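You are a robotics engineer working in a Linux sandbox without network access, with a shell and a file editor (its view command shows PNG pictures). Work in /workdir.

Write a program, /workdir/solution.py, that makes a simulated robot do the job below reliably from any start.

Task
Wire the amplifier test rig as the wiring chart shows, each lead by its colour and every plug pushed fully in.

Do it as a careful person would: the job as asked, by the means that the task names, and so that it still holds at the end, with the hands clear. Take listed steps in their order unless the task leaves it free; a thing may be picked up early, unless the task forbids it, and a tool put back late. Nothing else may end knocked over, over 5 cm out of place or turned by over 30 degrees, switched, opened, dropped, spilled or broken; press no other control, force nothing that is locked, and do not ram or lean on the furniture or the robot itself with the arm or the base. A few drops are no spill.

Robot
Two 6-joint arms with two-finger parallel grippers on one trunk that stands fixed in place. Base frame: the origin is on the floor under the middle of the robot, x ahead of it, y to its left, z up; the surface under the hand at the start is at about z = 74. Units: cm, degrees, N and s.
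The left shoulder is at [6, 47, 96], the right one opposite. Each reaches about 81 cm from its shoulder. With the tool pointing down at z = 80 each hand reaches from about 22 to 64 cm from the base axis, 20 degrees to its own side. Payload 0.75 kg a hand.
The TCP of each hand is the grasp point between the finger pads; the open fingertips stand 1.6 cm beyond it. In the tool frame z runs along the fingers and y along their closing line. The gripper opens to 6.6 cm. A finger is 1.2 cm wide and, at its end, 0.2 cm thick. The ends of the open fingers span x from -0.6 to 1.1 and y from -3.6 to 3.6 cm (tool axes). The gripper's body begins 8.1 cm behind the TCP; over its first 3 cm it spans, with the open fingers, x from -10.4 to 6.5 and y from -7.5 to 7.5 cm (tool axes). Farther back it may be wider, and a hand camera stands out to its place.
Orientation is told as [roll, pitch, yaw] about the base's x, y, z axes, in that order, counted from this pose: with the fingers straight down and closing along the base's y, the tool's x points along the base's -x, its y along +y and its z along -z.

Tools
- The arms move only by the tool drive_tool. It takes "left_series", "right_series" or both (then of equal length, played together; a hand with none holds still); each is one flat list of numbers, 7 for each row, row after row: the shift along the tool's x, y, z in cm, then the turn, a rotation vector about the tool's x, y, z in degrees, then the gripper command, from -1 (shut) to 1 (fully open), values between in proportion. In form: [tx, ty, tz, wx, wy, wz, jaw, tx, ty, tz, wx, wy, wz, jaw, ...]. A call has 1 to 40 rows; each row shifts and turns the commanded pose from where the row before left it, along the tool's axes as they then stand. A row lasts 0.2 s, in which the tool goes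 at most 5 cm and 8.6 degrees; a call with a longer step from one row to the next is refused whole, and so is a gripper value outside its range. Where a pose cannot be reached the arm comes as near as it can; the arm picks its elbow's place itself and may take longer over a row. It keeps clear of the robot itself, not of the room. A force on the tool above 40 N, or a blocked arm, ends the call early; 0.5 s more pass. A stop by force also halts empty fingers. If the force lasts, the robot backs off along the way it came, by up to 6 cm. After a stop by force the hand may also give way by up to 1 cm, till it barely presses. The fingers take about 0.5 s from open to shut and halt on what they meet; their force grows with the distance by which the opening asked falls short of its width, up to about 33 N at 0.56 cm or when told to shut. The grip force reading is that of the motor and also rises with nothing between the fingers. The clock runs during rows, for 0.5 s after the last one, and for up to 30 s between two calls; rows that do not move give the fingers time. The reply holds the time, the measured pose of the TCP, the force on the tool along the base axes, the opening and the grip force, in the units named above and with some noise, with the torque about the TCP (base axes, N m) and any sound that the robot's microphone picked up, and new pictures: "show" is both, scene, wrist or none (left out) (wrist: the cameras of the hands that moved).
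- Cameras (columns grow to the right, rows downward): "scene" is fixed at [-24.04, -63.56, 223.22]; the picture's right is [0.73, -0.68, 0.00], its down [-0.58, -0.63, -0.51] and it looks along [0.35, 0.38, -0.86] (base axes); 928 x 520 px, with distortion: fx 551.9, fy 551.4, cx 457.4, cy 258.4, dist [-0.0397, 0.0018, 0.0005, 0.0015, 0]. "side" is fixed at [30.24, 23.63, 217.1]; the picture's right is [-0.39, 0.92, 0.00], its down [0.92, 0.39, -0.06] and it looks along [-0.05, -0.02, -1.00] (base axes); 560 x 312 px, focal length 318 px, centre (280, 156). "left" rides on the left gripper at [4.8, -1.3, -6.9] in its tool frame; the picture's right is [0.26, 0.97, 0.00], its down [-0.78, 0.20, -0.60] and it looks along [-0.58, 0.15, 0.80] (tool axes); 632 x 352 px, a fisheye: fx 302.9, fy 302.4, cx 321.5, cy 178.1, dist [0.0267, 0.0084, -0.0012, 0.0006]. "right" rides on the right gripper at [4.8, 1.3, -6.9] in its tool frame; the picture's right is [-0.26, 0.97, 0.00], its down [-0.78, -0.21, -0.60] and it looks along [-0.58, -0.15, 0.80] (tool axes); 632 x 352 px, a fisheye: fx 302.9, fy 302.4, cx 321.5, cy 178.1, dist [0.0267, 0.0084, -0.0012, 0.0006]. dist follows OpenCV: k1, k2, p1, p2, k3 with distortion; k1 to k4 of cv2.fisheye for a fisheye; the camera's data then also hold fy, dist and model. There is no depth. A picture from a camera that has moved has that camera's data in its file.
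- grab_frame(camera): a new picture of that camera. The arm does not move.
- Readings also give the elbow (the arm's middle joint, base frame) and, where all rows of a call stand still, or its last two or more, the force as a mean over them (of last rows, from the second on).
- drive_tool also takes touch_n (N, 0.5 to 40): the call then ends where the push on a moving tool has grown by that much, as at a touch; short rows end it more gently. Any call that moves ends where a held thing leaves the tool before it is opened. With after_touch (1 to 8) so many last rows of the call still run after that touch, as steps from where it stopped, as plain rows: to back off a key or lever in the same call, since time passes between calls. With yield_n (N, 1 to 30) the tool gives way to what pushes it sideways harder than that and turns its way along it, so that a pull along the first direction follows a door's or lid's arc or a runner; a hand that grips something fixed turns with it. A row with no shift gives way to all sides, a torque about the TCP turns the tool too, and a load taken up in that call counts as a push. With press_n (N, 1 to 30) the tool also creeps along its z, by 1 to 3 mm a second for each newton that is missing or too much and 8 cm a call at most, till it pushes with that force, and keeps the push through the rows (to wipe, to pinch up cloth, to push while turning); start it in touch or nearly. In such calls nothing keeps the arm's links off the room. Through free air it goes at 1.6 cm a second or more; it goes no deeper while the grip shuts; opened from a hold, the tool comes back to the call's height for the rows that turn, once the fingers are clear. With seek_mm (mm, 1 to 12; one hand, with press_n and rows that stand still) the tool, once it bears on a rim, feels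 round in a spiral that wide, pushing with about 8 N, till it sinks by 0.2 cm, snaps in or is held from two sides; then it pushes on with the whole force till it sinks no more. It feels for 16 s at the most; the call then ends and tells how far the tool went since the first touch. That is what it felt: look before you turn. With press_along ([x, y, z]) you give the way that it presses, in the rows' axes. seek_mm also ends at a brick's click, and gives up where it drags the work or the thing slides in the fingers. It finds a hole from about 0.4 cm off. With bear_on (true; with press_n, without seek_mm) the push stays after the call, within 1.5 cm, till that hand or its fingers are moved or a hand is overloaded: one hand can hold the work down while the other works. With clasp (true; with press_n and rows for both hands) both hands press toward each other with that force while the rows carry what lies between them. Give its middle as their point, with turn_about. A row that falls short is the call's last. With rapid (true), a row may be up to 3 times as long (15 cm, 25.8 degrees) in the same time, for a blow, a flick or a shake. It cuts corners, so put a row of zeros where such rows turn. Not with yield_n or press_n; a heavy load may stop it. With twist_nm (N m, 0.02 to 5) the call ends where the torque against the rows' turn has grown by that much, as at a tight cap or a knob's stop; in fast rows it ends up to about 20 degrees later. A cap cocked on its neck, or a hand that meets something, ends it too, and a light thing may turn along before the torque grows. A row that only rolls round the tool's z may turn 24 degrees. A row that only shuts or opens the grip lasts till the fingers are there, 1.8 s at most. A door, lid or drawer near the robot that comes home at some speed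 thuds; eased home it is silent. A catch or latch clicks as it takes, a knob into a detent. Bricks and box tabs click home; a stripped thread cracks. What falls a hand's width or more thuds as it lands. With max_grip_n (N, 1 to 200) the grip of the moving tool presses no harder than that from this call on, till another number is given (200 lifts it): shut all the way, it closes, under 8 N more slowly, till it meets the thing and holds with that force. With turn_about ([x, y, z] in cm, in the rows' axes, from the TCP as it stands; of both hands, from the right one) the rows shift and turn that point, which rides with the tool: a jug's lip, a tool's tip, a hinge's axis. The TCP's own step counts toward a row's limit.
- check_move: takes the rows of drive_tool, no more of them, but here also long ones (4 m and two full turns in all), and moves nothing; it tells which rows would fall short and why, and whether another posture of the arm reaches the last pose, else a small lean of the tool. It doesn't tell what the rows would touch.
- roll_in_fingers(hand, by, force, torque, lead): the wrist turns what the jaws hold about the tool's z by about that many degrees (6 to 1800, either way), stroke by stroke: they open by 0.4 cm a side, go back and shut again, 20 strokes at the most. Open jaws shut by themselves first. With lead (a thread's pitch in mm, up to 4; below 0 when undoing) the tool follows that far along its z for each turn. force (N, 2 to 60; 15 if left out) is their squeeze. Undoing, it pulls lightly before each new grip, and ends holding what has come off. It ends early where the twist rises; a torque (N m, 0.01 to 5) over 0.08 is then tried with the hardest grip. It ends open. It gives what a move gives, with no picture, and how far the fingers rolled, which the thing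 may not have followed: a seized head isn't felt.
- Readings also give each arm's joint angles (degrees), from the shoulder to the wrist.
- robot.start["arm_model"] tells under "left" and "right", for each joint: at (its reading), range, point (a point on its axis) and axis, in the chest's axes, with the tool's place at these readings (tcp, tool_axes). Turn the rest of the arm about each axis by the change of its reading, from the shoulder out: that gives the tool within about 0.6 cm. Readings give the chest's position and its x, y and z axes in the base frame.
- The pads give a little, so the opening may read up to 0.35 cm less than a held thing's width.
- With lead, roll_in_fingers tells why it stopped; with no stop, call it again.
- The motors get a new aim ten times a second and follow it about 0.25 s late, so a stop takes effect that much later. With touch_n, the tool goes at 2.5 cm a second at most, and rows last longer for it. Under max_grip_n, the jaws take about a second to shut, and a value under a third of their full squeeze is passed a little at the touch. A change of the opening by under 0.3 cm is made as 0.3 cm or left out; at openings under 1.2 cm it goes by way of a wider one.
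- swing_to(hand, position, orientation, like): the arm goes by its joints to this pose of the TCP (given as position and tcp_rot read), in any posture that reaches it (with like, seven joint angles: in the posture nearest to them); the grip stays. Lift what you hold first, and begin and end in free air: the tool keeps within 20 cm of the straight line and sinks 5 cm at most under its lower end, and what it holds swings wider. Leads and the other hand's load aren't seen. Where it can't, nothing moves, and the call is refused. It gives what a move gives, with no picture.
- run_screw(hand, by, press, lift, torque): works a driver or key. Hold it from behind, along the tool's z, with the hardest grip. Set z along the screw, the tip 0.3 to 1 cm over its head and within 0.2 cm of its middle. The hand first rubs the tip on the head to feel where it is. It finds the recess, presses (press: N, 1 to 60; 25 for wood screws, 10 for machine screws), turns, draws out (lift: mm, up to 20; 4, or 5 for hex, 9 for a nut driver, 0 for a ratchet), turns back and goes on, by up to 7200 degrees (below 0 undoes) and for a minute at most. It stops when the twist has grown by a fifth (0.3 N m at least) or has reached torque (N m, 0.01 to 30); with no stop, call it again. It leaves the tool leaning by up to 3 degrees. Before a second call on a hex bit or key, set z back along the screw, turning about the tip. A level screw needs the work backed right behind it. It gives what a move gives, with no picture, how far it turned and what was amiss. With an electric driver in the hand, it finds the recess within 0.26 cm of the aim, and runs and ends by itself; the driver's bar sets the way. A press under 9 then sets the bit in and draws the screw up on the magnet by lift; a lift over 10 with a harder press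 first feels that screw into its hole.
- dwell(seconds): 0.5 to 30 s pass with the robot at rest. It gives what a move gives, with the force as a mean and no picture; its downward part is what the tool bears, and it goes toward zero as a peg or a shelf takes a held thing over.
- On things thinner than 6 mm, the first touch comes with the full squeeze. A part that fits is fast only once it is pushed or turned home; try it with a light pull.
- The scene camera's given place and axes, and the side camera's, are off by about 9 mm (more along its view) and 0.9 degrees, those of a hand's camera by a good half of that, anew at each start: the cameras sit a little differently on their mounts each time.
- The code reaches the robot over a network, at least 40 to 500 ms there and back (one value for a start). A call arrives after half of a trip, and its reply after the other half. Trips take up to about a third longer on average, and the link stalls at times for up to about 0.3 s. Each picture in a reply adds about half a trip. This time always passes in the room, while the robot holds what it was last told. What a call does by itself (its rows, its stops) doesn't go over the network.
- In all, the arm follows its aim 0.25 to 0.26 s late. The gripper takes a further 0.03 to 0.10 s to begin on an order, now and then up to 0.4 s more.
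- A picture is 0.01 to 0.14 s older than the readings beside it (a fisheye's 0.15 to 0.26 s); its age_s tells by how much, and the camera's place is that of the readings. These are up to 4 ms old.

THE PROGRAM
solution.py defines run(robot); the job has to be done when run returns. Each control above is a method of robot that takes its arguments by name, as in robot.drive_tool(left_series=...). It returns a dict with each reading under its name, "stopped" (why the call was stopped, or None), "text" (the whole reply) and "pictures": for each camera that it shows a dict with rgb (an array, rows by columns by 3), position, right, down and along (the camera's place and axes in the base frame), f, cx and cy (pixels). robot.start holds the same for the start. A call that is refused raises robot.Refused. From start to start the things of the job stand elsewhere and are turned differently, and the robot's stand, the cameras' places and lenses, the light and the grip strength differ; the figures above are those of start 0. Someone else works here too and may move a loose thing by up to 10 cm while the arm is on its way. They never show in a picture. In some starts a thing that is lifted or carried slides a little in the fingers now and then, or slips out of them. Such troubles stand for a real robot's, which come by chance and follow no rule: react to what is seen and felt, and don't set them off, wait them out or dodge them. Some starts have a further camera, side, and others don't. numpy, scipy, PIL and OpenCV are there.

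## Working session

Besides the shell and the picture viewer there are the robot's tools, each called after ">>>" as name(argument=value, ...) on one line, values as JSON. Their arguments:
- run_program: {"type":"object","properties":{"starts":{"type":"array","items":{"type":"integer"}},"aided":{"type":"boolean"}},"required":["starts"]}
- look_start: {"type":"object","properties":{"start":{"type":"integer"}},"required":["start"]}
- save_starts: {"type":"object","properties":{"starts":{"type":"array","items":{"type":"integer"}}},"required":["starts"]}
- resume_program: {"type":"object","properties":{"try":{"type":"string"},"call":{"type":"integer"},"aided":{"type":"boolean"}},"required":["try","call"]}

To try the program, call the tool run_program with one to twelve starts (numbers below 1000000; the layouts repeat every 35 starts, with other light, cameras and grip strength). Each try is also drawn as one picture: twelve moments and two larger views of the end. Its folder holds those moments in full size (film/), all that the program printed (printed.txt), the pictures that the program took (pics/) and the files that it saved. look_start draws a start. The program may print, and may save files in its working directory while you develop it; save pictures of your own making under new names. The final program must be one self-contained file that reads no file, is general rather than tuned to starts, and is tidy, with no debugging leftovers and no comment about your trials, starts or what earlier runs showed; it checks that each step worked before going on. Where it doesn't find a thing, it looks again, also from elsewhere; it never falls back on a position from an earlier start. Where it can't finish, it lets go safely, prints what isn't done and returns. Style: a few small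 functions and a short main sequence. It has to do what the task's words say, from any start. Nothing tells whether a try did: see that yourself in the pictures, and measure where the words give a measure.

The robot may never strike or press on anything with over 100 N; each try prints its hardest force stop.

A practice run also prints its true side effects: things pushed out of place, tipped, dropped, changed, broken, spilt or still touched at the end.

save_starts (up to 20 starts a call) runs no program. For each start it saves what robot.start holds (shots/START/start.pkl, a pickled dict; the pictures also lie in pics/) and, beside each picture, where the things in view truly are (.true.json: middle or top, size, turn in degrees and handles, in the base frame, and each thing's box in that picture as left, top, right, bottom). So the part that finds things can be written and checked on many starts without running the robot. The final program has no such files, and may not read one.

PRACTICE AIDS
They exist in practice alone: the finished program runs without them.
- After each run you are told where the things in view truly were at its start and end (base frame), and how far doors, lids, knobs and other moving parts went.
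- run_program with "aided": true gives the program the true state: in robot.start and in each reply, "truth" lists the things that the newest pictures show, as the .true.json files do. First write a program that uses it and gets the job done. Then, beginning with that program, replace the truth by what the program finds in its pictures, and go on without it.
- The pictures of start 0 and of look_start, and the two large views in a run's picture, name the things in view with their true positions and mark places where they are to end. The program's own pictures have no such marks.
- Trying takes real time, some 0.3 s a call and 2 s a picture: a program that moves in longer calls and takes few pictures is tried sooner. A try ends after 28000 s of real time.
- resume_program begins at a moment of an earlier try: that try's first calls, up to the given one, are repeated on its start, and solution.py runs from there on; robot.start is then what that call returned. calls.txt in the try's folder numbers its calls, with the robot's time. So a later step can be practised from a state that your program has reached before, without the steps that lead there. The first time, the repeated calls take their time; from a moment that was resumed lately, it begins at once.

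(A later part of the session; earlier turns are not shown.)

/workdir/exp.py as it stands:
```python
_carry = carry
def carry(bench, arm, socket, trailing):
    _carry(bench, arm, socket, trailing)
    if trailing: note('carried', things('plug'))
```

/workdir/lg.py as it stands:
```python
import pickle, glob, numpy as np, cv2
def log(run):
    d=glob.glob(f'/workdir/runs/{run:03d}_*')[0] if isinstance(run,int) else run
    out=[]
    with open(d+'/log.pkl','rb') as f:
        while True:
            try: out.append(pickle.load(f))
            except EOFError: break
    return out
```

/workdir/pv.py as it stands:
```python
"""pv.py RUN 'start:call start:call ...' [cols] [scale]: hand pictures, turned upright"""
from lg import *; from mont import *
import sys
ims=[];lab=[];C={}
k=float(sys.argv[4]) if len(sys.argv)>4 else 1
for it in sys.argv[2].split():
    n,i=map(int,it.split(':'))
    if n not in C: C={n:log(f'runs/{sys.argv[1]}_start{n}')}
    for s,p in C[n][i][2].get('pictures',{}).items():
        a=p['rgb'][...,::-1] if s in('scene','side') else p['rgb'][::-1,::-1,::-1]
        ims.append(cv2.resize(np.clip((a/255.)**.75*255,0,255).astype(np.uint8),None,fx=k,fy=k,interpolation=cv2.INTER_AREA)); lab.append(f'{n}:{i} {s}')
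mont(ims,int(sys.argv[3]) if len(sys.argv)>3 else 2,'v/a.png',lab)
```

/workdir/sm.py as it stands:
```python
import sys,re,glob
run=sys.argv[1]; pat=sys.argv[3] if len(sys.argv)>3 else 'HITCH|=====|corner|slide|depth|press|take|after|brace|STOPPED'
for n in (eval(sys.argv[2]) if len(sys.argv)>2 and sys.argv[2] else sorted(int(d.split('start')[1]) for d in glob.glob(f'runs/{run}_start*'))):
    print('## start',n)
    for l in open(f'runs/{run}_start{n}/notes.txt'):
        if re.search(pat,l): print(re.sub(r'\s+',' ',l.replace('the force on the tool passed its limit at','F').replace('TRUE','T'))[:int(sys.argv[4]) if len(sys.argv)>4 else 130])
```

```bash
cd /workdir && python pv.py 042 "8:185 8:199 8:201 10:171 10:173 10:176 25:154 25:155 25:156 0:192 0:211 0:212" 3 .8; python sm.py 042 "[8,10,0]" "brace|present|before|depth|press|behind|slide|shoved" 140 | sed 's/T d\[.*//' | awk '/##/{s=$3} (s==8 && $1>90 && $1<200) || (s==10 && $1>100 && $1<171) || (s==0 && $1>163 && $1<212) || /##/'
```

```text
## start 8
91 t177 slide miss [0.16 0.15] 2.67 
93 t182 brace 28.05 [ 0.61 -0.64 -0.1 ] [10. -1. 18.] [65. 16. 33.] 
109 t211 present [ 0.03 0. -0. ] lean 20.66 20.88 
121 t230 before supply + 0 0 [-4.87 -0.01 -0.05] 
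124 t235 press 18 False [ 0.09 -0.01 -0.01] F [-14. 3. 1.] [11. -0. 18.] [11.95 -1.33 6.43] 
125 t236 depth -3.40 -3.37 False 134.56 [38.09 2.67] -0.24 
126 t238 press 24 False [ 0.07 -0.02 -0. ] F [-18. 2. 2.] [11. -1. 18.] [12.09 -1.33 6.43] 
127 t239 press 30 False [ 0.14 -0.02 0. ] F [-24. 5. 0.] [12. -0. 17.] [12.1 -1.34 6.43] 
128 t240 press 35 False [ 0.42 -0.02 0.06] F [-23. 4. -2.] [13. 1. 16.] [12.22 -1.44 6.42] 
129 t242 press 40 False [ 0.67 -0.04 0.06] F [-22. 5. -3.] [13. -0. 17.] [12.33 -1.51 6.41] 
130 t243 press 45 False [0.96 0.01 0.1 ] F [-24. 5. -7.] [13. 0. 16.] [12.42 -1.63 6.39] 
132 t247 depth -3.24 -3.29 False 133.82 [38.54 2.75] -1.04 
138 t258 behind (1.95, 0) 1.04 [-1.92 -0.08 0.1 ] [38.49 2.74] -1.12 
138 t258 brace 28.05 [ 0.67 -0.79 -0.12] [12. -2. 18.] [65. 16. 33.] 
139 t259 press 18 False [ 0.07 -0.06 0.03] F [-10. -2. 1.] [14. -0. 16.] [12.06 -1.56 6.34] 
140 t261 press 27 False [ 0.18 -0.05 0.04] F [-18. 2. 0.] [14. -0. 16.] [12.1 -1.59 6.33] 
141 t262 press 34 False [ 0.36 -0.06 0.09] F [-20. 3. -4.] [14. -0. 16.] [12.18 -1.62 6.37] 
142 t264 press 40 False [ 0.56 -0.03 0.13] F [-24. 3. -4.] [15. -0. 16.] [12.24 -1.69 6.38] 
143 t265 press 45 False [0.92 0.01 0.22] F [-25. 5. -8.] [16. 0. 15.] [12.36 -1.72 6.38] 
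149 t276 behind (0, 0) 1.04 [ 0.1 0. -0.09] [38.94 2.7 ] -1.64 
150 t278 press 24 False [ 0.08 -0.04 0.01] F [-19. 2. -1.] [17. 1. 15.] [11.93 -1.6 6.37] 
151 t280 press 30 False [ 0.13 -0.05 0.02] F [-23. 2. -0.] [18. 2. 15.] [11.96 -1.61 6.37] 
152 t281 press 35 False [ 0.2 -0.06 0.05] F [-25. 3. -4.] [19. 2. 15.] [12.01 -1.62 6.37] 
153 t282 press 40 False [ 0.39 -0.07 0.1 ] F [-23. 3. -7.] [18. 1. 15.] [12.07 -1.66 6.4 ] 
154 t284 press 45 False [ 0.44 -0.08 0.1 ] F [-26. 3. -9.] [19. 2. 14.] [12.09 -1.67 6.39] 
156 t287 depth -3.18 -3.25 False 131.33 [39.17 2.72] -2.26 
162 t297 behind (1.95, 0) 1.04 [-1.86 -0.16 0. ] [39.16 2.72] -2.28 
162 t297 brace 28.05 [ 0.5 -0.79 -0.08] [16. -1. 17.] [65. 16. 33.] 
163 t299 press 18 False [ 0.08 -0.02 -0. ] F [-12. 2. -2.] [17. 0. 16.] [11.89 -1.57 6.41] 
164 t301 press 27 False [0.16 0. 0.04] F [-20. 5. -1.] [18. 1. 15.] [11.9 -1.59 6.4 ] 
165 t302 press 34 False [0.4 0.01 0.12] F [-23. 4. -4.] [20. 2. 14.] [12.03 -1.65 6.43] 
166 t304 press 40 False [ 0.47 -0.01 0.18] F [-27. 6. -6.] [20. 2. 14.] [12.07 -1.67 6.43] 
167 t305 press 45 False [0.66 0.01 0.23] F [-26. 5. -10.] [19. 2. 15.] [12.12 -1.71 6.42] 
173 t317 behind (0, 0) 1.04 [ 0.01 -0.01 -0.1 ] [39.4 2.68] -2.93 
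174 t319 press 24 False [ 0.09 -0.07 0.02] F [-19. 3. 0.] [19. 1. 14.] [11.84 -1.54 6.42] 
175 t320 press 30 False [ 0.12 -0.08 0.02] F [-25. 5. 0.] [20. 2. 15.] [11.85 -1.54 6.4 ] 
176 t322 press 35 False [ 0.3 -0.06 0.06] F [-24. 4. -2.] [19. 1. 14.] [11.86 -1.54 6.4 ] 
177 t323 press 40 False [ 0.37 -0.09 0.1 ] F [-28. 5. -5.] [20. 1. 15.] [11.88 -1.55 6.4 ] 
178 t324 press 45 True [ 0.65 -0.09 0.14] F [-22. 5. -10.] [20. 1. 15.] [11.96 -1.6 6.44] 
182 t332 slide miss [ 3.55 -0.31] 2.65 
189 t346 shoved [17. 2. -6.] 
192 t351 slide miss [-0.54 -1.27] 2.67 
198 t363 brace 16.50 [ 0.68 -0.19 0.57] [ 8. -1. 17.] [61. 12. 33.] 
## start 10
103 t208 present [ 0.05 -0.01 -0.02] lean 20.22 21.45 
107 t216 before supply + 0 0 [-4.96 0.06 -0.02] 
110 t220 press 18 False [ 0.03 0. -0. ] F [-16. 2. 2.] [13. 3. 16.] [11.83 -3. 6.18] 
111 t221 depth -3.69 -3.60 False 131.69 [40.23 2.57] -0.25 
112 t223 press 24 False [0.08 0.01 0.03] F [-22. 5. 1.] [13. 2. 16.] [11.87 -3.03 6.18] 
113 t225 press 30 False [0.48 0.01 0.16] F [-20. 3. 1.] [14. 3. 15.] [11.93 -3.08 6.17] 
114 t226 press 35 False [ 0.85 -0.01 0.25] F [-21. 3. -2.] [16. 4. 15.] [12.08 -3.16 6.2 ] 
115 t228 press 40 False [ 1.26 -0.02 0.39] F [-24. 6. -6.] [16. 3. 15.] [12.23 -3.28 6.21] 
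116 t230 press 45 False [ 1.6 -0.01 0.42] F [-24. 6. -9.] [17. 3. 14.] [12.33 -3.33 6.22] 
118 t233 depth -3.26 -3.11 False 130.66 [40.87 2.56] -1.56 
124 t244 behind (1.95, 0) 0.62 [-1.86 0.01 0.05] [40.86 2.56] -1.60 
124 t244 brace 30.29 [ 0.37 -0.03 -0.28] [15. 2. 15.] [65. 22. 32.] 
125 t246 press 18 False [ 0.07 -0.05 0.01] F [-13. 1. 2.] [18. 4. 13.] [11.74 -3.04 6.21] 
126 t247 press 27 False [ 0.24 -0.12 0.04] F [-21. 3. 1.] [18. 5. 13.] [11.83 -3.1 6.21] 
127 t249 press 34 False [ 0.42 -0.14 0.09] F [-24. 5. -2.] [18. 3. 14.] [11.88 -3.13 6.21] 
128 t250 press 40 False [ 0.76 -0.14 0.12] F [-22. 6. -7.] [18. 3. 14.] [11.99 -3.24 6.21] 
129 t252 press 45 False [ 1.13 -0.1 0.12] F [-22. 6. -8.] [20. 4. 15.] [12.12 -3.3 6.22] 
135 t263 behind (0, 0) 1.03 [ 0.19 -0.08 0.05] [41.26 2.52] -2.77 
136 t265 press 24 False [ 0.11 -0.01 0. ] F [-20. 2. 0.] [19. 3. 14.] [11.7 -3.02 6.21] 
137 t267 press 30 False [ 0.28 -0.03 0.05] F [-23. 4. -2.] [18. 2. 14.] [11.71 -3.03 6.21] 
138 t268 press 35 False [ 0.48 -0.06 0.05] F [-24. 3. -6.] [20. 3. 14.] [11.79 -3.09 6.21] 
139 t270 press 40 False [ 0.84 -0.04 0.13] F [-23. 5. -8.] [19. 2. 15.] [11.91 -3.17 6.24] 
140 t272 press 45 False [ 1.23 -0.01 0.14] F [-22. 5. -12.] [20. 2. 15.] [12.01 -3.24 6.24] 
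142 t275 depth -2.77 -2.81 False 127.01 [41.61 2.49] -3.99 
148 t286 behind (1.95, 0) 0.54 [-1.92 0.08 -0.04] [41.58 2.49] -4.05 
148 t286 brace 30.29 [ 0.28 0.05 -0.28] [18. 1. 15.] [65. 22. 31.] 
149 t288 press 18 False [ 0.08 -0.04 0.03] F [-14. 2. 1.] [20. 3. 13.] [11.66 -2.95 6.21] 
150 t290 press 27 True [ 0.19 -0.1 0.07] F [-22. 4. 0.] [20. 2. 14.] [11.68 -2.95 6.21] 
154 t297 slide miss [ 4.05 -0.57] 2.46 
161 t312 shoved [19. 2. -4.] 
164 t317 slide miss [ 0.32 -1.64] 2.51 
170 t331 brace 18.73 [ 0.65 -0.33 0.02] [ 4. -4. 16.] [64. 17. 31.] 
## start 0
165 t299 present [ 0.1 -0.02 0.38] lean 19.76 14.47 
169 t307 before supply - 0 0 [-4.98 0.04 -0.15] 
172 t311 press 18 False [ 0.16 -0. 0.02] F [-17. 3. -0.] [13. 2. 16.] [11.43 -7.8 5.99] 
173 t312 depth -3.55 -3.44 False 136.74 [39.72 6.98] -0.57 
174 t314 press 24 False [0.18 0.01 0.01] F [-19. 2. -3.] [14. 3. 15.] [11.73 -7.79 5.96] 
175 t316 press 30 False [0.6 0.02 0.03] F [-22. 4. -5.] [14. 3. 16.] [11.83 -7.87 5.99] 
176 t317 press 35 False [1.04 0.08 0.07] F [-20. 4. -10.] [15. 3. 16.] [11.92 -7.93 6.01] 
177 t319 press 40 False [1.51 0.15 0.1 ] F [-23. 5. -12.] [16. 4. 15.] [12.03 -7.99 6.03] 
179 t322 depth -3.47 -3.37 False 136.35 [40.34 7.1 ] -2.21 
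185 t333 behind (1.95, 0) 0.58 [-1.91 -0.01 0.22] [40.31 7.11] -2.30 
185 t333 brace 39.17 [ 0.32 -0.31 -0.5 ] [16. 4. 15.] [68. 24. 27.] 
186 t335 press 18 False [ 0.39 -0.04 0.16] F [-16. 1. -0.] [17. 5. 14.] [11.7 -7.79 6. ] 
187 t336 press 27 False [ 0.79 -0.01 0.29] F [-23. 2. -0.] [17. 5. 14.] [11.72 -7.8 6. ] 
188 t338 HITCH the arm was stopped @ plug_in>press_from_behind>press>bear>drive 
192 t346 slide miss [3.38 0.02] 6.96 
201 t362 shoved [21. 4. -2.] 
204 t367 slide miss [ 0.2 -0.26] 7.12 
210 t380 brace 8.19 [ 0.35 0.01 -0.58] [14. 5. 17.] [62. 20. 30.] 
```

View /workdir/v/a.png

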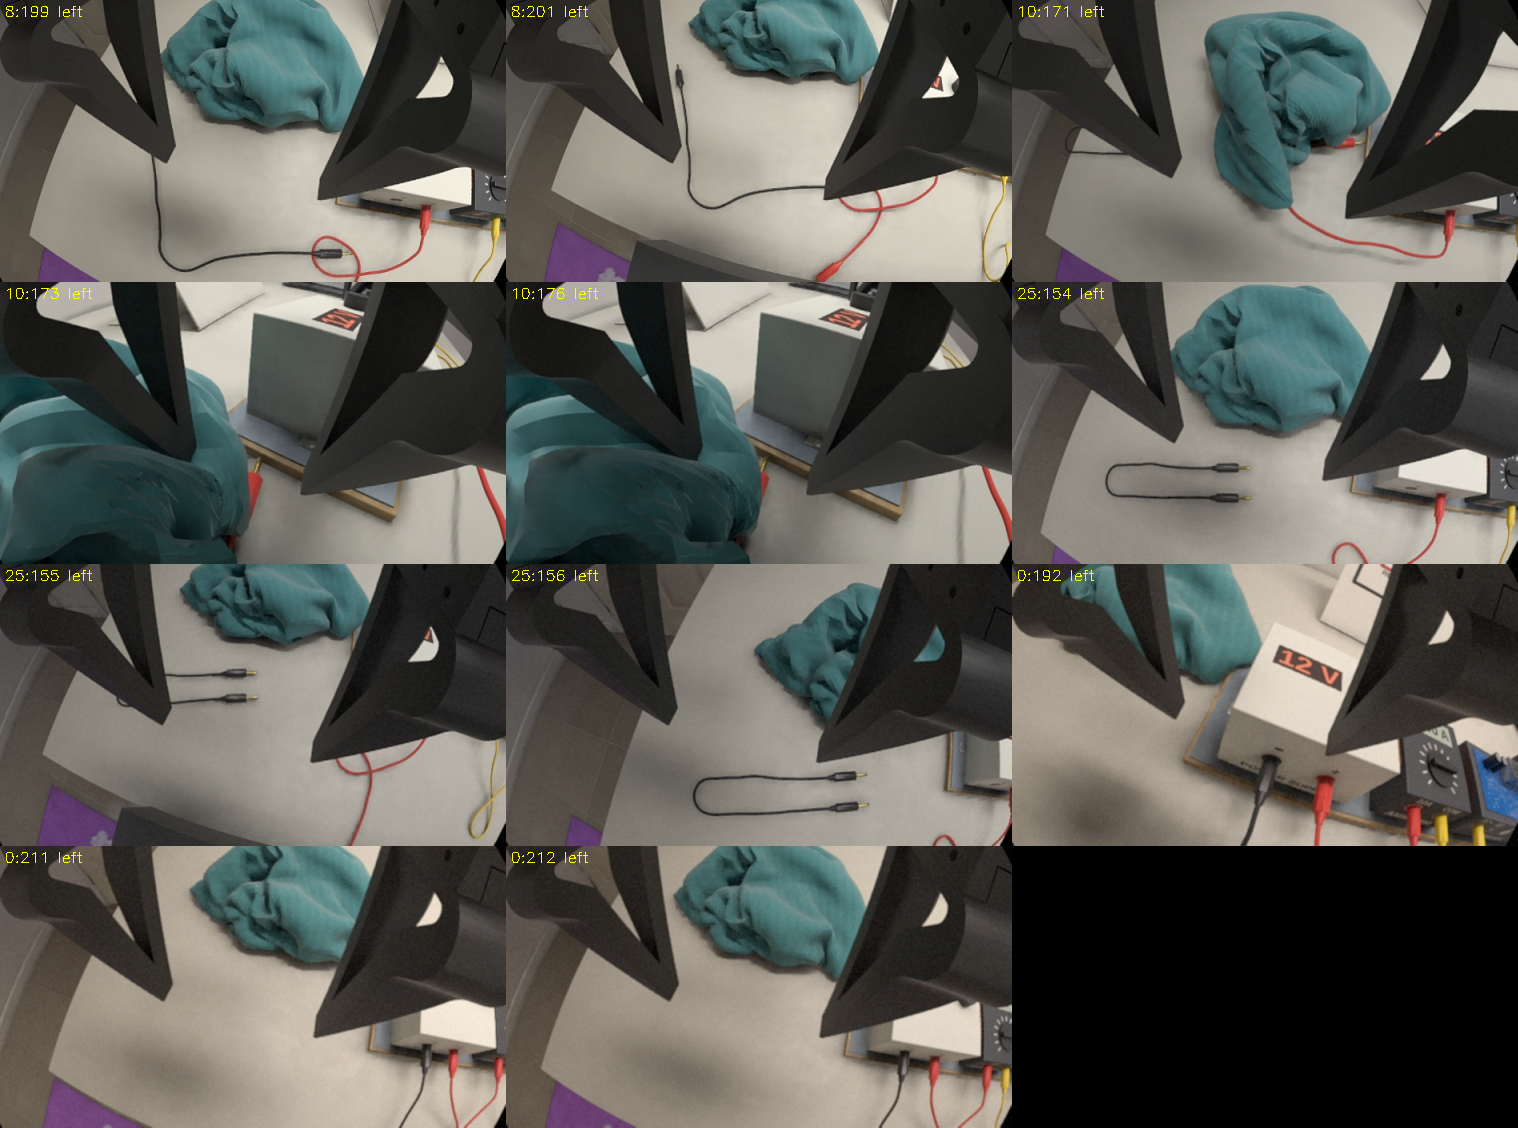

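```bash
cd /workdir; ls; wc -l src/*; cat build.py; cat src/10* src/20* src/30*
```

```text
a1.pkl
a1.py
a2.pkl
a2.py
a3.py
a4.py
a5.pkl
a5.py
a6.npy
a6.py
a7.py
b1.py
b2.py
b3.pkl
b3.py
b4.py
b5.py
b6.pkl
b6.py
ba.pkl
ba.py
base.py
build.py
c1.pkl
c1.py
c2.py
c3.pkl
c3.py
cal.pkl
cal.py
cal2.pkl
cam.py
d1.py
dev.py
dry.py
e1.py
e2.py
e3.py
e4.py
e5.py
e6.py
ed.py
exp.py
exp_order.py
fm.py
h1.py
h2.py
h3.py
h4.py
h5.py
h6.py
harvest.py
held
hv2.py
k1.py
k2.py
k3.py
kin.py
lg.py
lib.py
mont.py
mounts.pkl
pics
pv.py
q1.py
q2.py
q3.py
q4.npy
q4.py
q5.py
q6.py
q7.py
q8.py
q9.py
queue.txt
r1.py
replay.py
runs
shots
show.py
sm.py
solution.py
src
src_old3
src_old4
src_old5
src_old6
st.py
start0
states
t1.py
t10.py
t11.py
t2.py
t3.py
t4.py
t5.py
t6.py
t7.py
t8.py
t9.py
tr.py
trk.py
v
views
w1.py
w2.py
w3.py
w4.py
w5.pkl
w5.py
w6.py
xb.py
xq.py
z1.py
z2.py
z3.py
zoom.py
   95 src/10_geometry.py
  181 src/20_edges.py
  149 src/30_plugs.py
  209 src/40_arms.py
  203 src/50_rig.py
  323 src/60_leads.py
   12 src/90_main.py
 1172 total
"""build.py [final | FOLDER CALL]"""
import sys,glob,re,os
src=''.join(open(f).read() for f in sorted(glob.glob('/workdir/src/*.py')))
if sys.argv[1:]==['final']:
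    src=''.join(l for l in src.splitlines(True) if not l.lstrip().startswith('note('))
else:
    rp=('/workdir/runs/'+sys.argv[1],int(sys.argv[2])) if len(sys.argv)>2 else (None,0)
    if os.environ.get('EXP'): src+='\n\n'+open('/workdir/exp.py').read()
    src+=open('/workdir/dev.py').read()+f'REPLAY = {rp}\nLIMIT = {os.environ.get("LIMIT","(9999, 40)")}\n'
open('/workdir/solution.py','w').write(src); compile(src,'solution.py','exec'); print(len(src.splitlines()),'lines')
"""Wire the amplifier test rig with two soft arms and their hand cameras.

The rig stands loose and slides before a plug goes home. It is therefore slid to where one hand
can hold it from behind while the other presses the plugs in, and is then put back.
Poses are 4 x 4 matrices, in cm. Rig frame: origin on the table under the middle of the front
faces, x into the sockets, z up. Plug frame: origin at the body's rear shoulder, x to the pin.
"""
from collections import namedtuple
from contextlib import suppress
from itertools import compress, product

import cv2
import numpy as np
from numpy.linalg import inv, norm
from scipy.optimize import least_squares
from scipy.spatial.transform import Rotation

TABLE = 74.0
SOCKET_Z = 4.24
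SOCKETS = {'supply -': 31.72, 'supply +': 27.31, '10A': 17.99, 'COM': 13.98, 'DC +': 6.55, 'DC -': 2.97,
           'IN': -1.24, 'SPK +': -5.42, 'SPK -': -9.02, 'OUT': -17.22, 'speaker +': -27.48,
           'speaker -': -31.48}
CHART = {'yellow': ('COM', 'DC +'), 'red': ('supply +', '10A'), 'black': ('supply -', 'DC -'),
         'green': ('OUT', 'IN'), 'blue': ('speaker +', 'SPK +'), 'white': ('speaker -', 'SPK -')}
# Left side, right side, top, back and colour of each unit on the rig's board.
UNITS = [(35.5, 23.53, 8.16, 10.56, (150, 145, 128)), (20.74, 11.21, 6.18, 10.72, (45, 43, 42)),
         (8.7, -11.19, 6.18, 9.84, (45, 43, 42)), (-13.7, -20.67, 6.14, 10.0, (150, 145, 128)),
         (-23.52, -35.4, 8.14, 10.7, (135, 100, 55))]


class Hitch(Exception):
    """A step that went wrong."""


# ---------------------------------------------------------------- geometry

def unit(v):
    return v / (norm(v, axis=-1, keepdims=True) + 1e-12)


def pose(position=(0, 0, 0), roll=0, pitch=0, yaw=0):
    T = np.eye(4)
    T[:3, :3] = Rotation.from_euler('xyz', [roll, pitch, yaw], degrees=True).as_matrix()
    T[:3, 3] = position
    return T


def hand(position, roll=0, pitch=0, yaw=0):
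    """A tool pose, with the angles counted from fingers straight down."""
    return pose(position, roll, pitch, yaw) @ np.diag([-1., 1, -1, 1])


def heading(T):
    return np.degrees(np.arctan2(T[1, 0], T[0, 0]))


def facing(tool):
    """The yaw of a tool that points roughly down."""
    return heading(tool @ pose(yaw=90)) - 90


def shifted(T, x=0, y=0, z=0):
    return pose((x, y, z)) @ T


def placed(T, points):
    return np.asarray(points, float) @ T[:3, :3].T + T[:3, 3]


def nudged(T, step):
    """T shifted by step[:3] and turned about its own origin by the rotation vector step[3:]."""
    T = T.copy()
    T[:3, :3] = cv2.Rodrigues(step[3:])[0] @ T[:3, :3]
    T[:3, 3] += step[:3]
    return T


def difference(A, B):
    """The step that takes B to A."""
    return np.r_[A[:3, 3] - B[:3, 3], Rotation.from_matrix(A[:3, :3] @ B[:3, :3].T).as_rotvec()]


def level(T, height):
    """T laid flat at that height."""
    return pose((*T[:2, 3], height), yaw=heading(T))


def wrapped(angle):
    return (angle + 180) % 360 - 180


def grid(*axes):
    return np.stack(np.meshgrid(*axes, indexing='ij'), -1)


# ---------------------------------------------------------------- pictures and edge models

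def tones(rgb):
    """Log brightness and two log colour differences: their changes do not depend on the light."""
    mix = np.array([[1 / 3, 1 / 3, 1 / 3], [1, 0, -1], [.5, -1, .5]], np.float32)
    return np.log(np.asarray(rgb, np.float32) + 25) @ mix.T


def sample(image, uv):
    maps = uv.astype(np.float32).reshape(-1, uv.shape[-2], 2)
    return cv2.remap(image, maps, None, cv2.INTER_LINEAR).reshape(*uv.shape[:-1], -1)


class View:
    """A hand camera's picture; `free` marks the pixels that the fingers do not cover."""

    def __init__(self, picture, opening):
        self.lens, self.opening = picture, opening
        self.tones = tones(picture['rgb'])
        self.free = np.pad(np.ones(np.subtract(self.tones.shape[:2], 8), np.float32), 4)

    def pixels(self, points):
        """Fisheye projection of points given in the camera's frame."""
        radius = np.hypot(points[..., 0], points[..., 1]) + 1e-9
        angle, k = np.arctan2(radius, points[..., 2]), self.lens['dist']
        scale = angle * np.polyval([*k[::-1], 1], angle * angle) / radius
        return (points[..., :2] * scale[..., None] * (self.lens['f'], self.lens['fy'])
                + (self.lens['cx'], self.lens['cy']))

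    def slopes(self, blur):
        smooth = cv2.GaussianBlur(self.tones, (0, 0), blur)
        return [cv2.Sobel(smooth, -1, *axis, scale=1 / 8) * self.free[..., None]
                for axis in ((1, 0), (0, 1))]

    def cover(self, corners):
        """Mark the convex body with these corners (camera frame) as hiding what lies behind it."""
        mixes = np.concatenate([corners * s + corners[:, None] * (1 - s) for s in (0, .25, .5)])
        outline = cv2.convexHull(self.pixels(mixes.reshape(-1, 3)).astype(np.int32))
        cv2.fillPoly(self.free, [outline], 0)
        cv2.polylines(self.free, [outline], True, 0, 5)

    def cover_fingers(self, mount):
        tip = [(-.17, 0, 1.6), (.78, 0, 1.6), (.78, .2, 1.6)]
        waist = [(-1.3, .3, -1.3), (1, .4, -2.4), (1.6, 1.9, -2.5)]
        root = [(-4.4, 2, -15), (-1.3, 1, -8.4), (1, 3.9, -3.8), (2.5, 3.1, -4.9), (-6, 4.5, -7.4)]
        for side in (1, -1):
            for part in (tip + waist, waist + root):
                self.cover(placed(inv(mount), np.add(part, (0, self.opening / 2, 0)) * (1, side, 1)))


def line(a, b, outward, change=(0, 0, 0), spacing=.4):
    """Edge samples: point, tangent, outward direction, change of tones outward (0: unknown)."""
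    a, b = np.array(a, float), np.array(b, float)
    count = max(2, int(norm(b - a) / spacing))
    return [[a + (b - a) * (i + .5) / count, unit(b - a), outward, change] for i in range(count)]


def ring(y, radius, change, count=20):
    spokes = [np.array([0, np.cos(a), np.sin(a)]) for a in np.arange(count) * 2 * np.pi / count]
    return [[(-.05, y, SOCKET_Z) + radius * s, np.cross((1, 0, 0), s), s, change] for s in spokes]


def rig_edges():
    mat, wood, table, rim = tones([(100, 108, 116), (125, 97, 58), (190, 180, 165), (150, 146, 132)])
    red, black, dark, lid, board = tones([(150, 30, 30), (33, 32, 30), (45, 43, 42), (68, 65, 63), (40, 90, 170)])
    edges = line((-.9, 37.55, 1.06), (-.9, -37.55, 1.06), (-1, 0, 0), wood - mat, .6)
    edges += line((-1.22, 38, 0), (-1.22, -38, 0), (-1, 0, -1), table - wood, .6)
    edges += line((.96, 7.77, 6.31), (.96, -10.23, 6.31), (-1, 0, 0), lid - board, .6)
    for side, y in ((1, 7.77), (-1, -10.23)):
        edges += line((-.9, 37.55 * side, 1.06), (3, 37.55 * side, 1.06), (0, side, 0), wood - mat)
        edges += line((.96, y, 6.31), (6, y, 6.31), (0, side, 0), lid - board)
    for left, right, top, back, colour in UNITS:
        edges += line((0, left, 1.06), (0, right, 1.06), (-1, 0, -1), mat - tones(colour))
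        edges += line((0, left, top), (0, right, top), (1, 0, 1), tones(np.multiply(colour, 1.5)) - tones(colour))
        edges += line((back, left, top), (back, right, top), (1, 0, 0), spacing=.6)
        for side, y in ((1, left), (-1, right)):
            edges += line((0, y, 1.06), (0, y, top), (0, side, 0), spacing=.3)
            edges += line((0, y, top), (back, y, top), (0, side, 0), spacing=.8)
    for name, y in SOCKETS.items():
        if name in ('IN', 'OUT'):
            edges += ring(y, .23, (1, 0, 0), 10)
        if name[-1] in '+A':
            edges += ring(y, .68, rim - red)
        elif -12 < y < 20:
            edges += ring(y, .92, dark - rim)
        elif name != 'OUT':
            edges += ring(y, .69, rim - black)
    return np.array(edges)


def finger_edges(opening):
    edges = []
    for side in (1, -1):
        corners = [(-1.476, .354, -2), (-.173, 0, 1.59), (.776, 0, 1.6), (.776, .203, 1.6), (1.31, 1.319, -1)]
        corners = np.add(corners, (0, opening / 2, 0)) * (1, side, 1)
        for i, outward in ((0, (-1, -side, 0)), (1, (0, -side, 1)), (3, (1, side, 1))):
            edges += line(corners[i], corners[i + 1], outward, (1, 0, 0), .09)
    return np.array(edges)


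RIG_EDGES = rig_edges()
Fit = namedtuple('Fit', 'score matched visible to_camera pivot certainty')


def project_edges(view, edges, to_camera):
    """Pixels and picture normals of edge samples."""
    uv, along, outward = (view.pixels(placed(to_camera, edges[:, 0] + offset))
                          for offset in (0, .01 * edges[:, 1], .01 * edges[:, 2]))
    normal = unit(along - uv)[:, ::-1] * (1, -1)
    return uv, normal * np.sign(((outward - uv) * normal).sum(1, keepdims=True))


def edge_response(slopes, uv, normal, change):
    """Contrast across each edge sample at the pixels uv, and its likeness (0..1) to that edge."""
    gx, gy = sample(slopes[0], uv), sample(slopes[1], uv)
    across = gx * normal[:, None, :1] + gy * normal[:, None, 1:]
    size = np.sqrt((gx ** 2 + gy ** 2).sum(-1)) + 1e-9
    contrast = np.where(change.any(1)[:, None], (across * unit(change)[:, None]).sum(-1), norm(across, axis=-1))
    return contrast, np.clip(contrast / size, 0, 1) ** 4 * size / (size + .02)


def edge_offsets(slopes, uv, normal, change, reach):
    """Distance along the normal to the best matching picture edge, and that match's quality."""
    steps = np.arange(-reach - 1, reach + 1.01, .5)
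    contrast, like = edge_response(slopes, uv[:, None] + steps[:, None] * normal[:, None], normal, change)
    before, here, after = contrast[:, :-2], contrast[:, 1:-1], contrast[:, 2:]
    merit = ((here > before) & (here >= after) & (here > .012)) * like[:, 1:-1]
    best = np.arange(len(uv)), (merit * np.exp(-.5 * (steps[1:-1] / reach) ** 2)).argmax(1)
    bend = np.minimum(before[best] - 2 * here[best] + after[best], -1e-9)
    offset = steps[1:-1][best[1]] + np.clip((before[best] - after[best]) / bend, -1, 1) / 4
    return offset, np.where(merit[best] > .3, merit[best], 0)


def refine(view, slopes, edges, to_camera, guess, spread, pivot, reaches=(9, 6, 4, 3, 2, 2)):
    """Slide a model onto the picture's edges, held near the guess (both: model to camera)."""
    pivot = pose(pivot)
    prior = 1 / np.r_[spread[:3], np.radians(spread[3:])] ** 2
    for reach in reaches:
        uv, normal = project_edges(view, edges, to_camera)
        offset, quality = edge_offsets(slopes, uv, normal, edges[:, 3], reach)
        pull = np.stack([((view.pixels(placed(to_camera, edges[:, 0] + 1e-3 * e)) - uv) * normal).sum(1)
                         for e in np.eye(3)], 1) / 1e-3
        J = np.c_[pull, np.cross(edges[:, 0] - pivot[:3, 3], pull)]
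        drift, step = difference(inv(guess) @ to_camera @ pivot, pivot), np.zeros(6)
        for tolerance in (1, .6, .35, .35):
            weight = quality / (1 + ((offset - J @ step) / (reach * tolerance)) ** 2) ** 2
            certainty = J.T @ (J * weight[:, None]) / 4
            step = np.linalg.solve(certainty + np.diag(prior), J.T @ (weight * offset) / 4 - prior * drift)
        to_camera = to_camera @ nudged(pivot, step) @ inv(pivot)
    score = weight.sum() - prior @ (drift + step) ** 2 / 2
    return Fit(score, weight, sample(view.free, uv)[:, 0], to_camera, pivot, certainty)


def share(fit):
    """How much of the model's visible edges was found in the picture."""
    return fit.matched.sum() / max(fit.visible.sum(), 60)


def fit_model(view, edges, guess, span, spread, yaws=(0,)):
    """The model's best fit within shifts of `span` round the guess."""
    distance = norm(placed(guess, edges[:, 0]), axis=1)
    edges, cell = edges[distance < distance.min() + 30], np.percentile(distance, 15) / 60
    shifts = grid(*[np.linspace(-s, s, 2 * round(s / cell / k) + 1) * (s > cell * k / 2)
                    for s, k in zip(span, (1, 1, 2))]).reshape(-1, 3)
    coarse, few, trials = view.slopes(3), edges[::1 + len(edges) // 250], []
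    for yaw in yaws:
        turned = guess @ pose(yaw=yaw)
        normal = project_edges(view, few, turned)[1]
        merit = np.concatenate([
            edge_response(coarse, view.pixels(placed(turned, few[:, :1] + part)), normal, few[:, 3])[1].sum(0)
            for part in np.array_split(shifts, 1 + len(shifts) // 500)])
        for _ in range(6):
            best = merit.argmax()
            trials.append((merit[best], turned @ pose(shifts[best])))
            merit[norm(shifts - shifts[best], axis=1) < 3.1 * cell] = -1
    fine = view.slopes(1)
    starts = [guess] + [T for _, T in sorted(trials, key=lambda t: -t[0])[:7]]
    pivot = placed(inv(guess), (0, 0, 12))
    return max((refine(view, fine, edges, T, guess, spread, pivot) for T in starts), key=lambda fit: fit.score)


# ---------------------------------------------------------------- finding plugs

PIXEL, RADIUS = .1, .55
# Tones of each lead and of a gilt pin against the table top.
LOOKS = {'black': (-.95, -.04, .02), 'red': (-.58, .8, .4), 'yellow': (-.27, .92, -.33),
         'green': (-.53, -.13, -.41), 'blue': (-.45, -.8, .06), 'white': (.18, -.03, 0), 'pin': (-.3, .25, -.08)}
Plug = namedtuple('Plug', 'score colour pose')


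def patch(xs, ys):
    """Points that fill the range xs at the distances ys on both sides of a plug's axis."""
    return grid(np.arange(xs[0], xs[1] + .01, .15), np.r_[ys, np.negative(ys)]).reshape(-1, 2)


BODY, TAIL, PIN = patch((.08, 2.7), (.1, .3, .45)), patch((-1.2, -.15), (.05,)), patch((3, 4.1), (.05,))
BESIDE, JAWS = patch((0, 2.7), (.7, .9, 1.1)), patch((.3, 2.1), (.85, 1.1, 1.35))
ENDS = np.r_[patch((2.85, 3.5), (.3, .45)), patch((-.75, -.15), (.5, .65)), patch((4.6, 5), (.1,))]
CABLE, BEYOND = patch((-3.2, -2.6), (0,)), patch((5.3, 5.9), (0,))


def likeness(contrast, colour):
    """How much (0..1) each pixel's contrast with the table is that of the colour."""
    weights = (1, 1.5, 2) if colour in ('black', 'white') else (.35, 1, 1.5)
    look, contrast = np.multiply(LOOKS[colour], weights), contrast * weights
    if colour == 'white':
        contrast[..., 0] = cv2.morphologyEx(cv2.GaussianBlur(contrast[..., 0], (0, 0), 1), cv2.MORPH_TOPHAT,
                                            cv2.getStructuringElement(cv2.MORPH_ELLIPSE, (17, 17))) * .8
    along = contrast @ unit(look)
    across = norm(contrast - along[..., None] * unit(look), axis=-1)
    return (np.clip(along / norm(look) * 2.5 - .8, 0, 1)
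            * np.clip(2 - across / (.05 + .25 * np.abs(along)), 0, 1)).astype(np.float32)


def table_contrast(view, corner, size):
    """The picture redrawn at the height of a lying plug's axis, as contrast with the table round about."""
    axes = [c + np.arange(0, s, PIXEL) for c, s in zip(corner, size)]
    points = placed(inv(view.camera), grid(*axes, [TABLE + RADIUS])[:, :, 0])
    uv = view.pixels(points)
    image, seen = sample(view.tones, uv), (sample(view.free, uv)[..., 0] > .9) & (norm(points, axis=-1) < 48)
    sparse = np.pad(np.where(seen[..., None], image, np.inf)[3::6, 3::6], ((5, 5), (5, 5), (0, 0)), 'edge')
    windows = np.lib.stride_tricks.sliding_window_view(sparse, (11, 11), (0, 1))
    ranked = np.sort(windows.reshape(*windows.shape[:3], -1))
    rank = (np.isfinite(ranked).sum(-1) * (.6, .5, .5)).astype(int)
    table = np.nan_to_num(np.take_along_axis(ranked, rank[..., None], -1)[..., 0], posinf=0)
    return (image - cv2.resize(table.astype(np.float32), image.shape[1::-1])) * seen[..., None], seen


def spoke(eye, turn):
    """The direction square to a plug's axis that is `turn` away from the eye."""
    angle = np.arctan2(eye[2], eye[1]) + turn
    return np.array([0, np.cos(angle), np.sin(angle)])


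def flanks(eye, x0, r0, x1, r1, change=(0, 0, 0), spacing=.2):
    """The two sides of a plug's part, which has the radius r0 at x0 and r1 at x1."""
    outs = [spoke(eye, side * np.arccos(r0 / np.hypot(*eye[1:]))) for side in (1, -1)]
    return [line((x0, 0, 0) + r0 * out, (x1, 0, 0) + r1 * out, out, change, spacing) for out in outs]


def rim(eye, x, radius, turns, change=(0, 0, 0)):
    spokes = [spoke(eye, turn) for turn in turns]
    return [[(x, 0, 0) + radius * s, np.cross((1, 0, 0), s), (1, 0, 0), change] for s in spokes]


def plug_edges(eye, change):
    """A lying plug's outline as seen from `eye`, in parts: two sides, the front, two pin sides, the tail."""
    turns = np.array([-1.1, -.9, -.7, -.5, .5, .7, .9, 1.1]) + np.pi * (eye[0] > 2.7)
    return [*flanks(eye, 0, .56, 2.7, .56, change), rim(eye, 2.7, .56, turns, change),
            *flanks(eye, 3.1, .2, 4.11, .2), sum(flanks(eye, -1, .22, -.15, .37, change), [])]


def held_edges(eye):
    """The outline of a plug between the fingers."""
    arc = np.linspace(-1, 1, 15)
    return np.concatenate([
        rim(eye, 2.68, .55, arc), rim(eye, 0, .55, arc), rim(eye, -.82, .26, arc[::2]), rim(eye, 4.28, .1, arc[::3]),
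        *flanks(eye, .1, .57, 2.6, .57, spacing=.3), *flanks(eye, -.77, .26, -.1, .37, spacing=.12),
        *flanks(eye, 3.6, .2, 4.2, .2, spacing=.15)])


def seen_grip(arm):
    """The tool's pose in the held plug's frame by the newest picture: the plug may have slid or tilted."""
    view, guess = View(arm.picture, arm.opening), inv(arm.grip @ arm.mount)
    slopes, edges = view.slopes(1), held_edges(inv(guess)[:3, 3])
    starts = [guess @ pose((1.3 + x, 0, z), pitch=pitch) @ pose((-1.3, 0, 0))
              for x, z, pitch in product(np.linspace(-.5, .5, 5), (0, .35), range(-20, 21, 10))]
    fits = (refine(view, slopes, edges, T, guess, (.4, .1, .3, .1, 12, 2), (1.3, 0, 0), (4, 3, 2)) for T in starts)
    return inv(arm.mount @ max(fits, key=lambda fit: fit.score).to_camera)


def fit_plug(view, slopes, colour, guess, spread):
    """The plug's pose near the guess, and how well each part of its outline shows."""
    to_camera = inv(view.camera) @ guess
    parts = plug_edges(inv(to_camera)[:3, 3], np.negative(LOOKS[colour]))
    reach = max(2, 55 / norm(to_camera[:3, 3]))
    fit = refine(view, slopes, np.concatenate(parts), to_camera, to_camera, spread, (1.35, 0, 0), (2 * reach, reach, reach))
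    shown = [part.mean() for part in np.split(fit.matched, np.cumsum([len(part) for part in parts])[:-1])]
    return view.camera @ fit.to_camera, np.array(shown)


def coverage(image, points, poses):
    """An image's mean over a plug's points, for plugs with their middles and headings at `poses`."""
    c, s = np.cos(np.radians(poses[:, 2:])), np.sin(np.radians(poses[:, 2:]))
    x, y = points[:, 0] - 1.35, points[:, 1]
    uv = np.stack([poses[:, 1:2] + s * x + c * y, poses[:, :1] + c * x - s * y], -1) / PIXEL
    return sample(image.astype(np.float32, copy=False), uv).mean((1, 2))


def plug_shapes(own, pin):
    """Score, middle and heading of each plug-shaped patch in the images of lead and pin colour."""
    def best_of(poses):
        poses = poses.reshape(-1, 3)
        merit = sum(weight * coverage(image, points, poses) for weight, image, points in (
            (1, own, BODY), (.3, own, TAIL), (.3, pin, PIN), (-.7, own, BESIDE), (-.5, own, ENDS),
            (.15, widened, CABLE), (-.15, widened, BEYOND)))
        return merit.max() / 1.7, poses[merit.argmax()]

    widened = cv2.dilate(own, cv2.getStructuringElement(cv2.MORPH_ELLIPSE, (11, 11)))
    blobs = cv2.GaussianBlur(own, (0, 0), 4) - cv2.GaussianBlur(own, (0, 0), 14)
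    peaks = np.argwhere((blobs > .25) & (blobs == cv2.dilate(blobs, np.ones((11, 11)))))
    coarse, fine = np.linspace(-.75, .75, 7), np.linspace(-.2, .2, 5)
    for peak in sorted(peaks, key=lambda p: -blobs[tuple(p)])[:25]:
        _, rough = best_of(grid(coarse, coarse, np.arange(0, 360, 12)) + (*peak * PIXEL, 0))
        yield best_of(grid(fine, fine, np.arange(-9, 10, 3)) + rough)


def find_plugs(view, colours, middle, reach, least=.5):
    """Plugs of these colours lying on the table within `reach` of `middle`, the freest first."""
    corner = np.subtract(middle[:2], reach + 4)
    contrast, seen = table_contrast(view, corner, (2 * reach + 8,) * 2)
    slopes, clutter, plugs = view.slopes(.8), norm(contrast, axis=-1) > .3, []
    for colour in colours:
        own = likeness(contrast, colour)
        pin = likeness(contrast, 'pin') if colour != 'green' else np.clip(abs(contrast[..., 0]) * 5, 0, 1)
        pin = pin * (1 - own) if colour in ('yellow', 'green') else pin
        for score, at in plug_shapes(own, pin):
            visible, body, tip, crowded = (coverage(image, points, at[None])[0] for image, points in (
                (seen, np.r_[BODY, PIN]), (own, BODY), (pin, PIN), (clutter, JAWS)))
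            if score > least and visible > .9 and body > 1.2 * least and tip > .35:
                guess = pose((*corner + at[:2], TABLE + RADIUS), yaw=at[2]) @ pose((-1.35, 0, 0))
                plug, shown = fit_plug(view, slopes, colour, guess, (.3, .3, .01, .1, .1, 8))
                note('cand', colour, plug[:2, 3], heading(plug), 'score', score, body, tip, crowded, shown)
                if shown.mean() > .15:
                    plugs.append(Plug(score + shown.mean() - 2 * crowded, colour, level(plug, TABLE + RADIUS)))
    plugs.sort(key=lambda plug: -plug.score)
    middles = [placed(plug.pose, (1.35, 0, 0)) for plug in plugs]
    return [plug for i, plug in enumerate(plugs) if all(norm(middles[i] - better) > 1 for better in middles[:i])]
```

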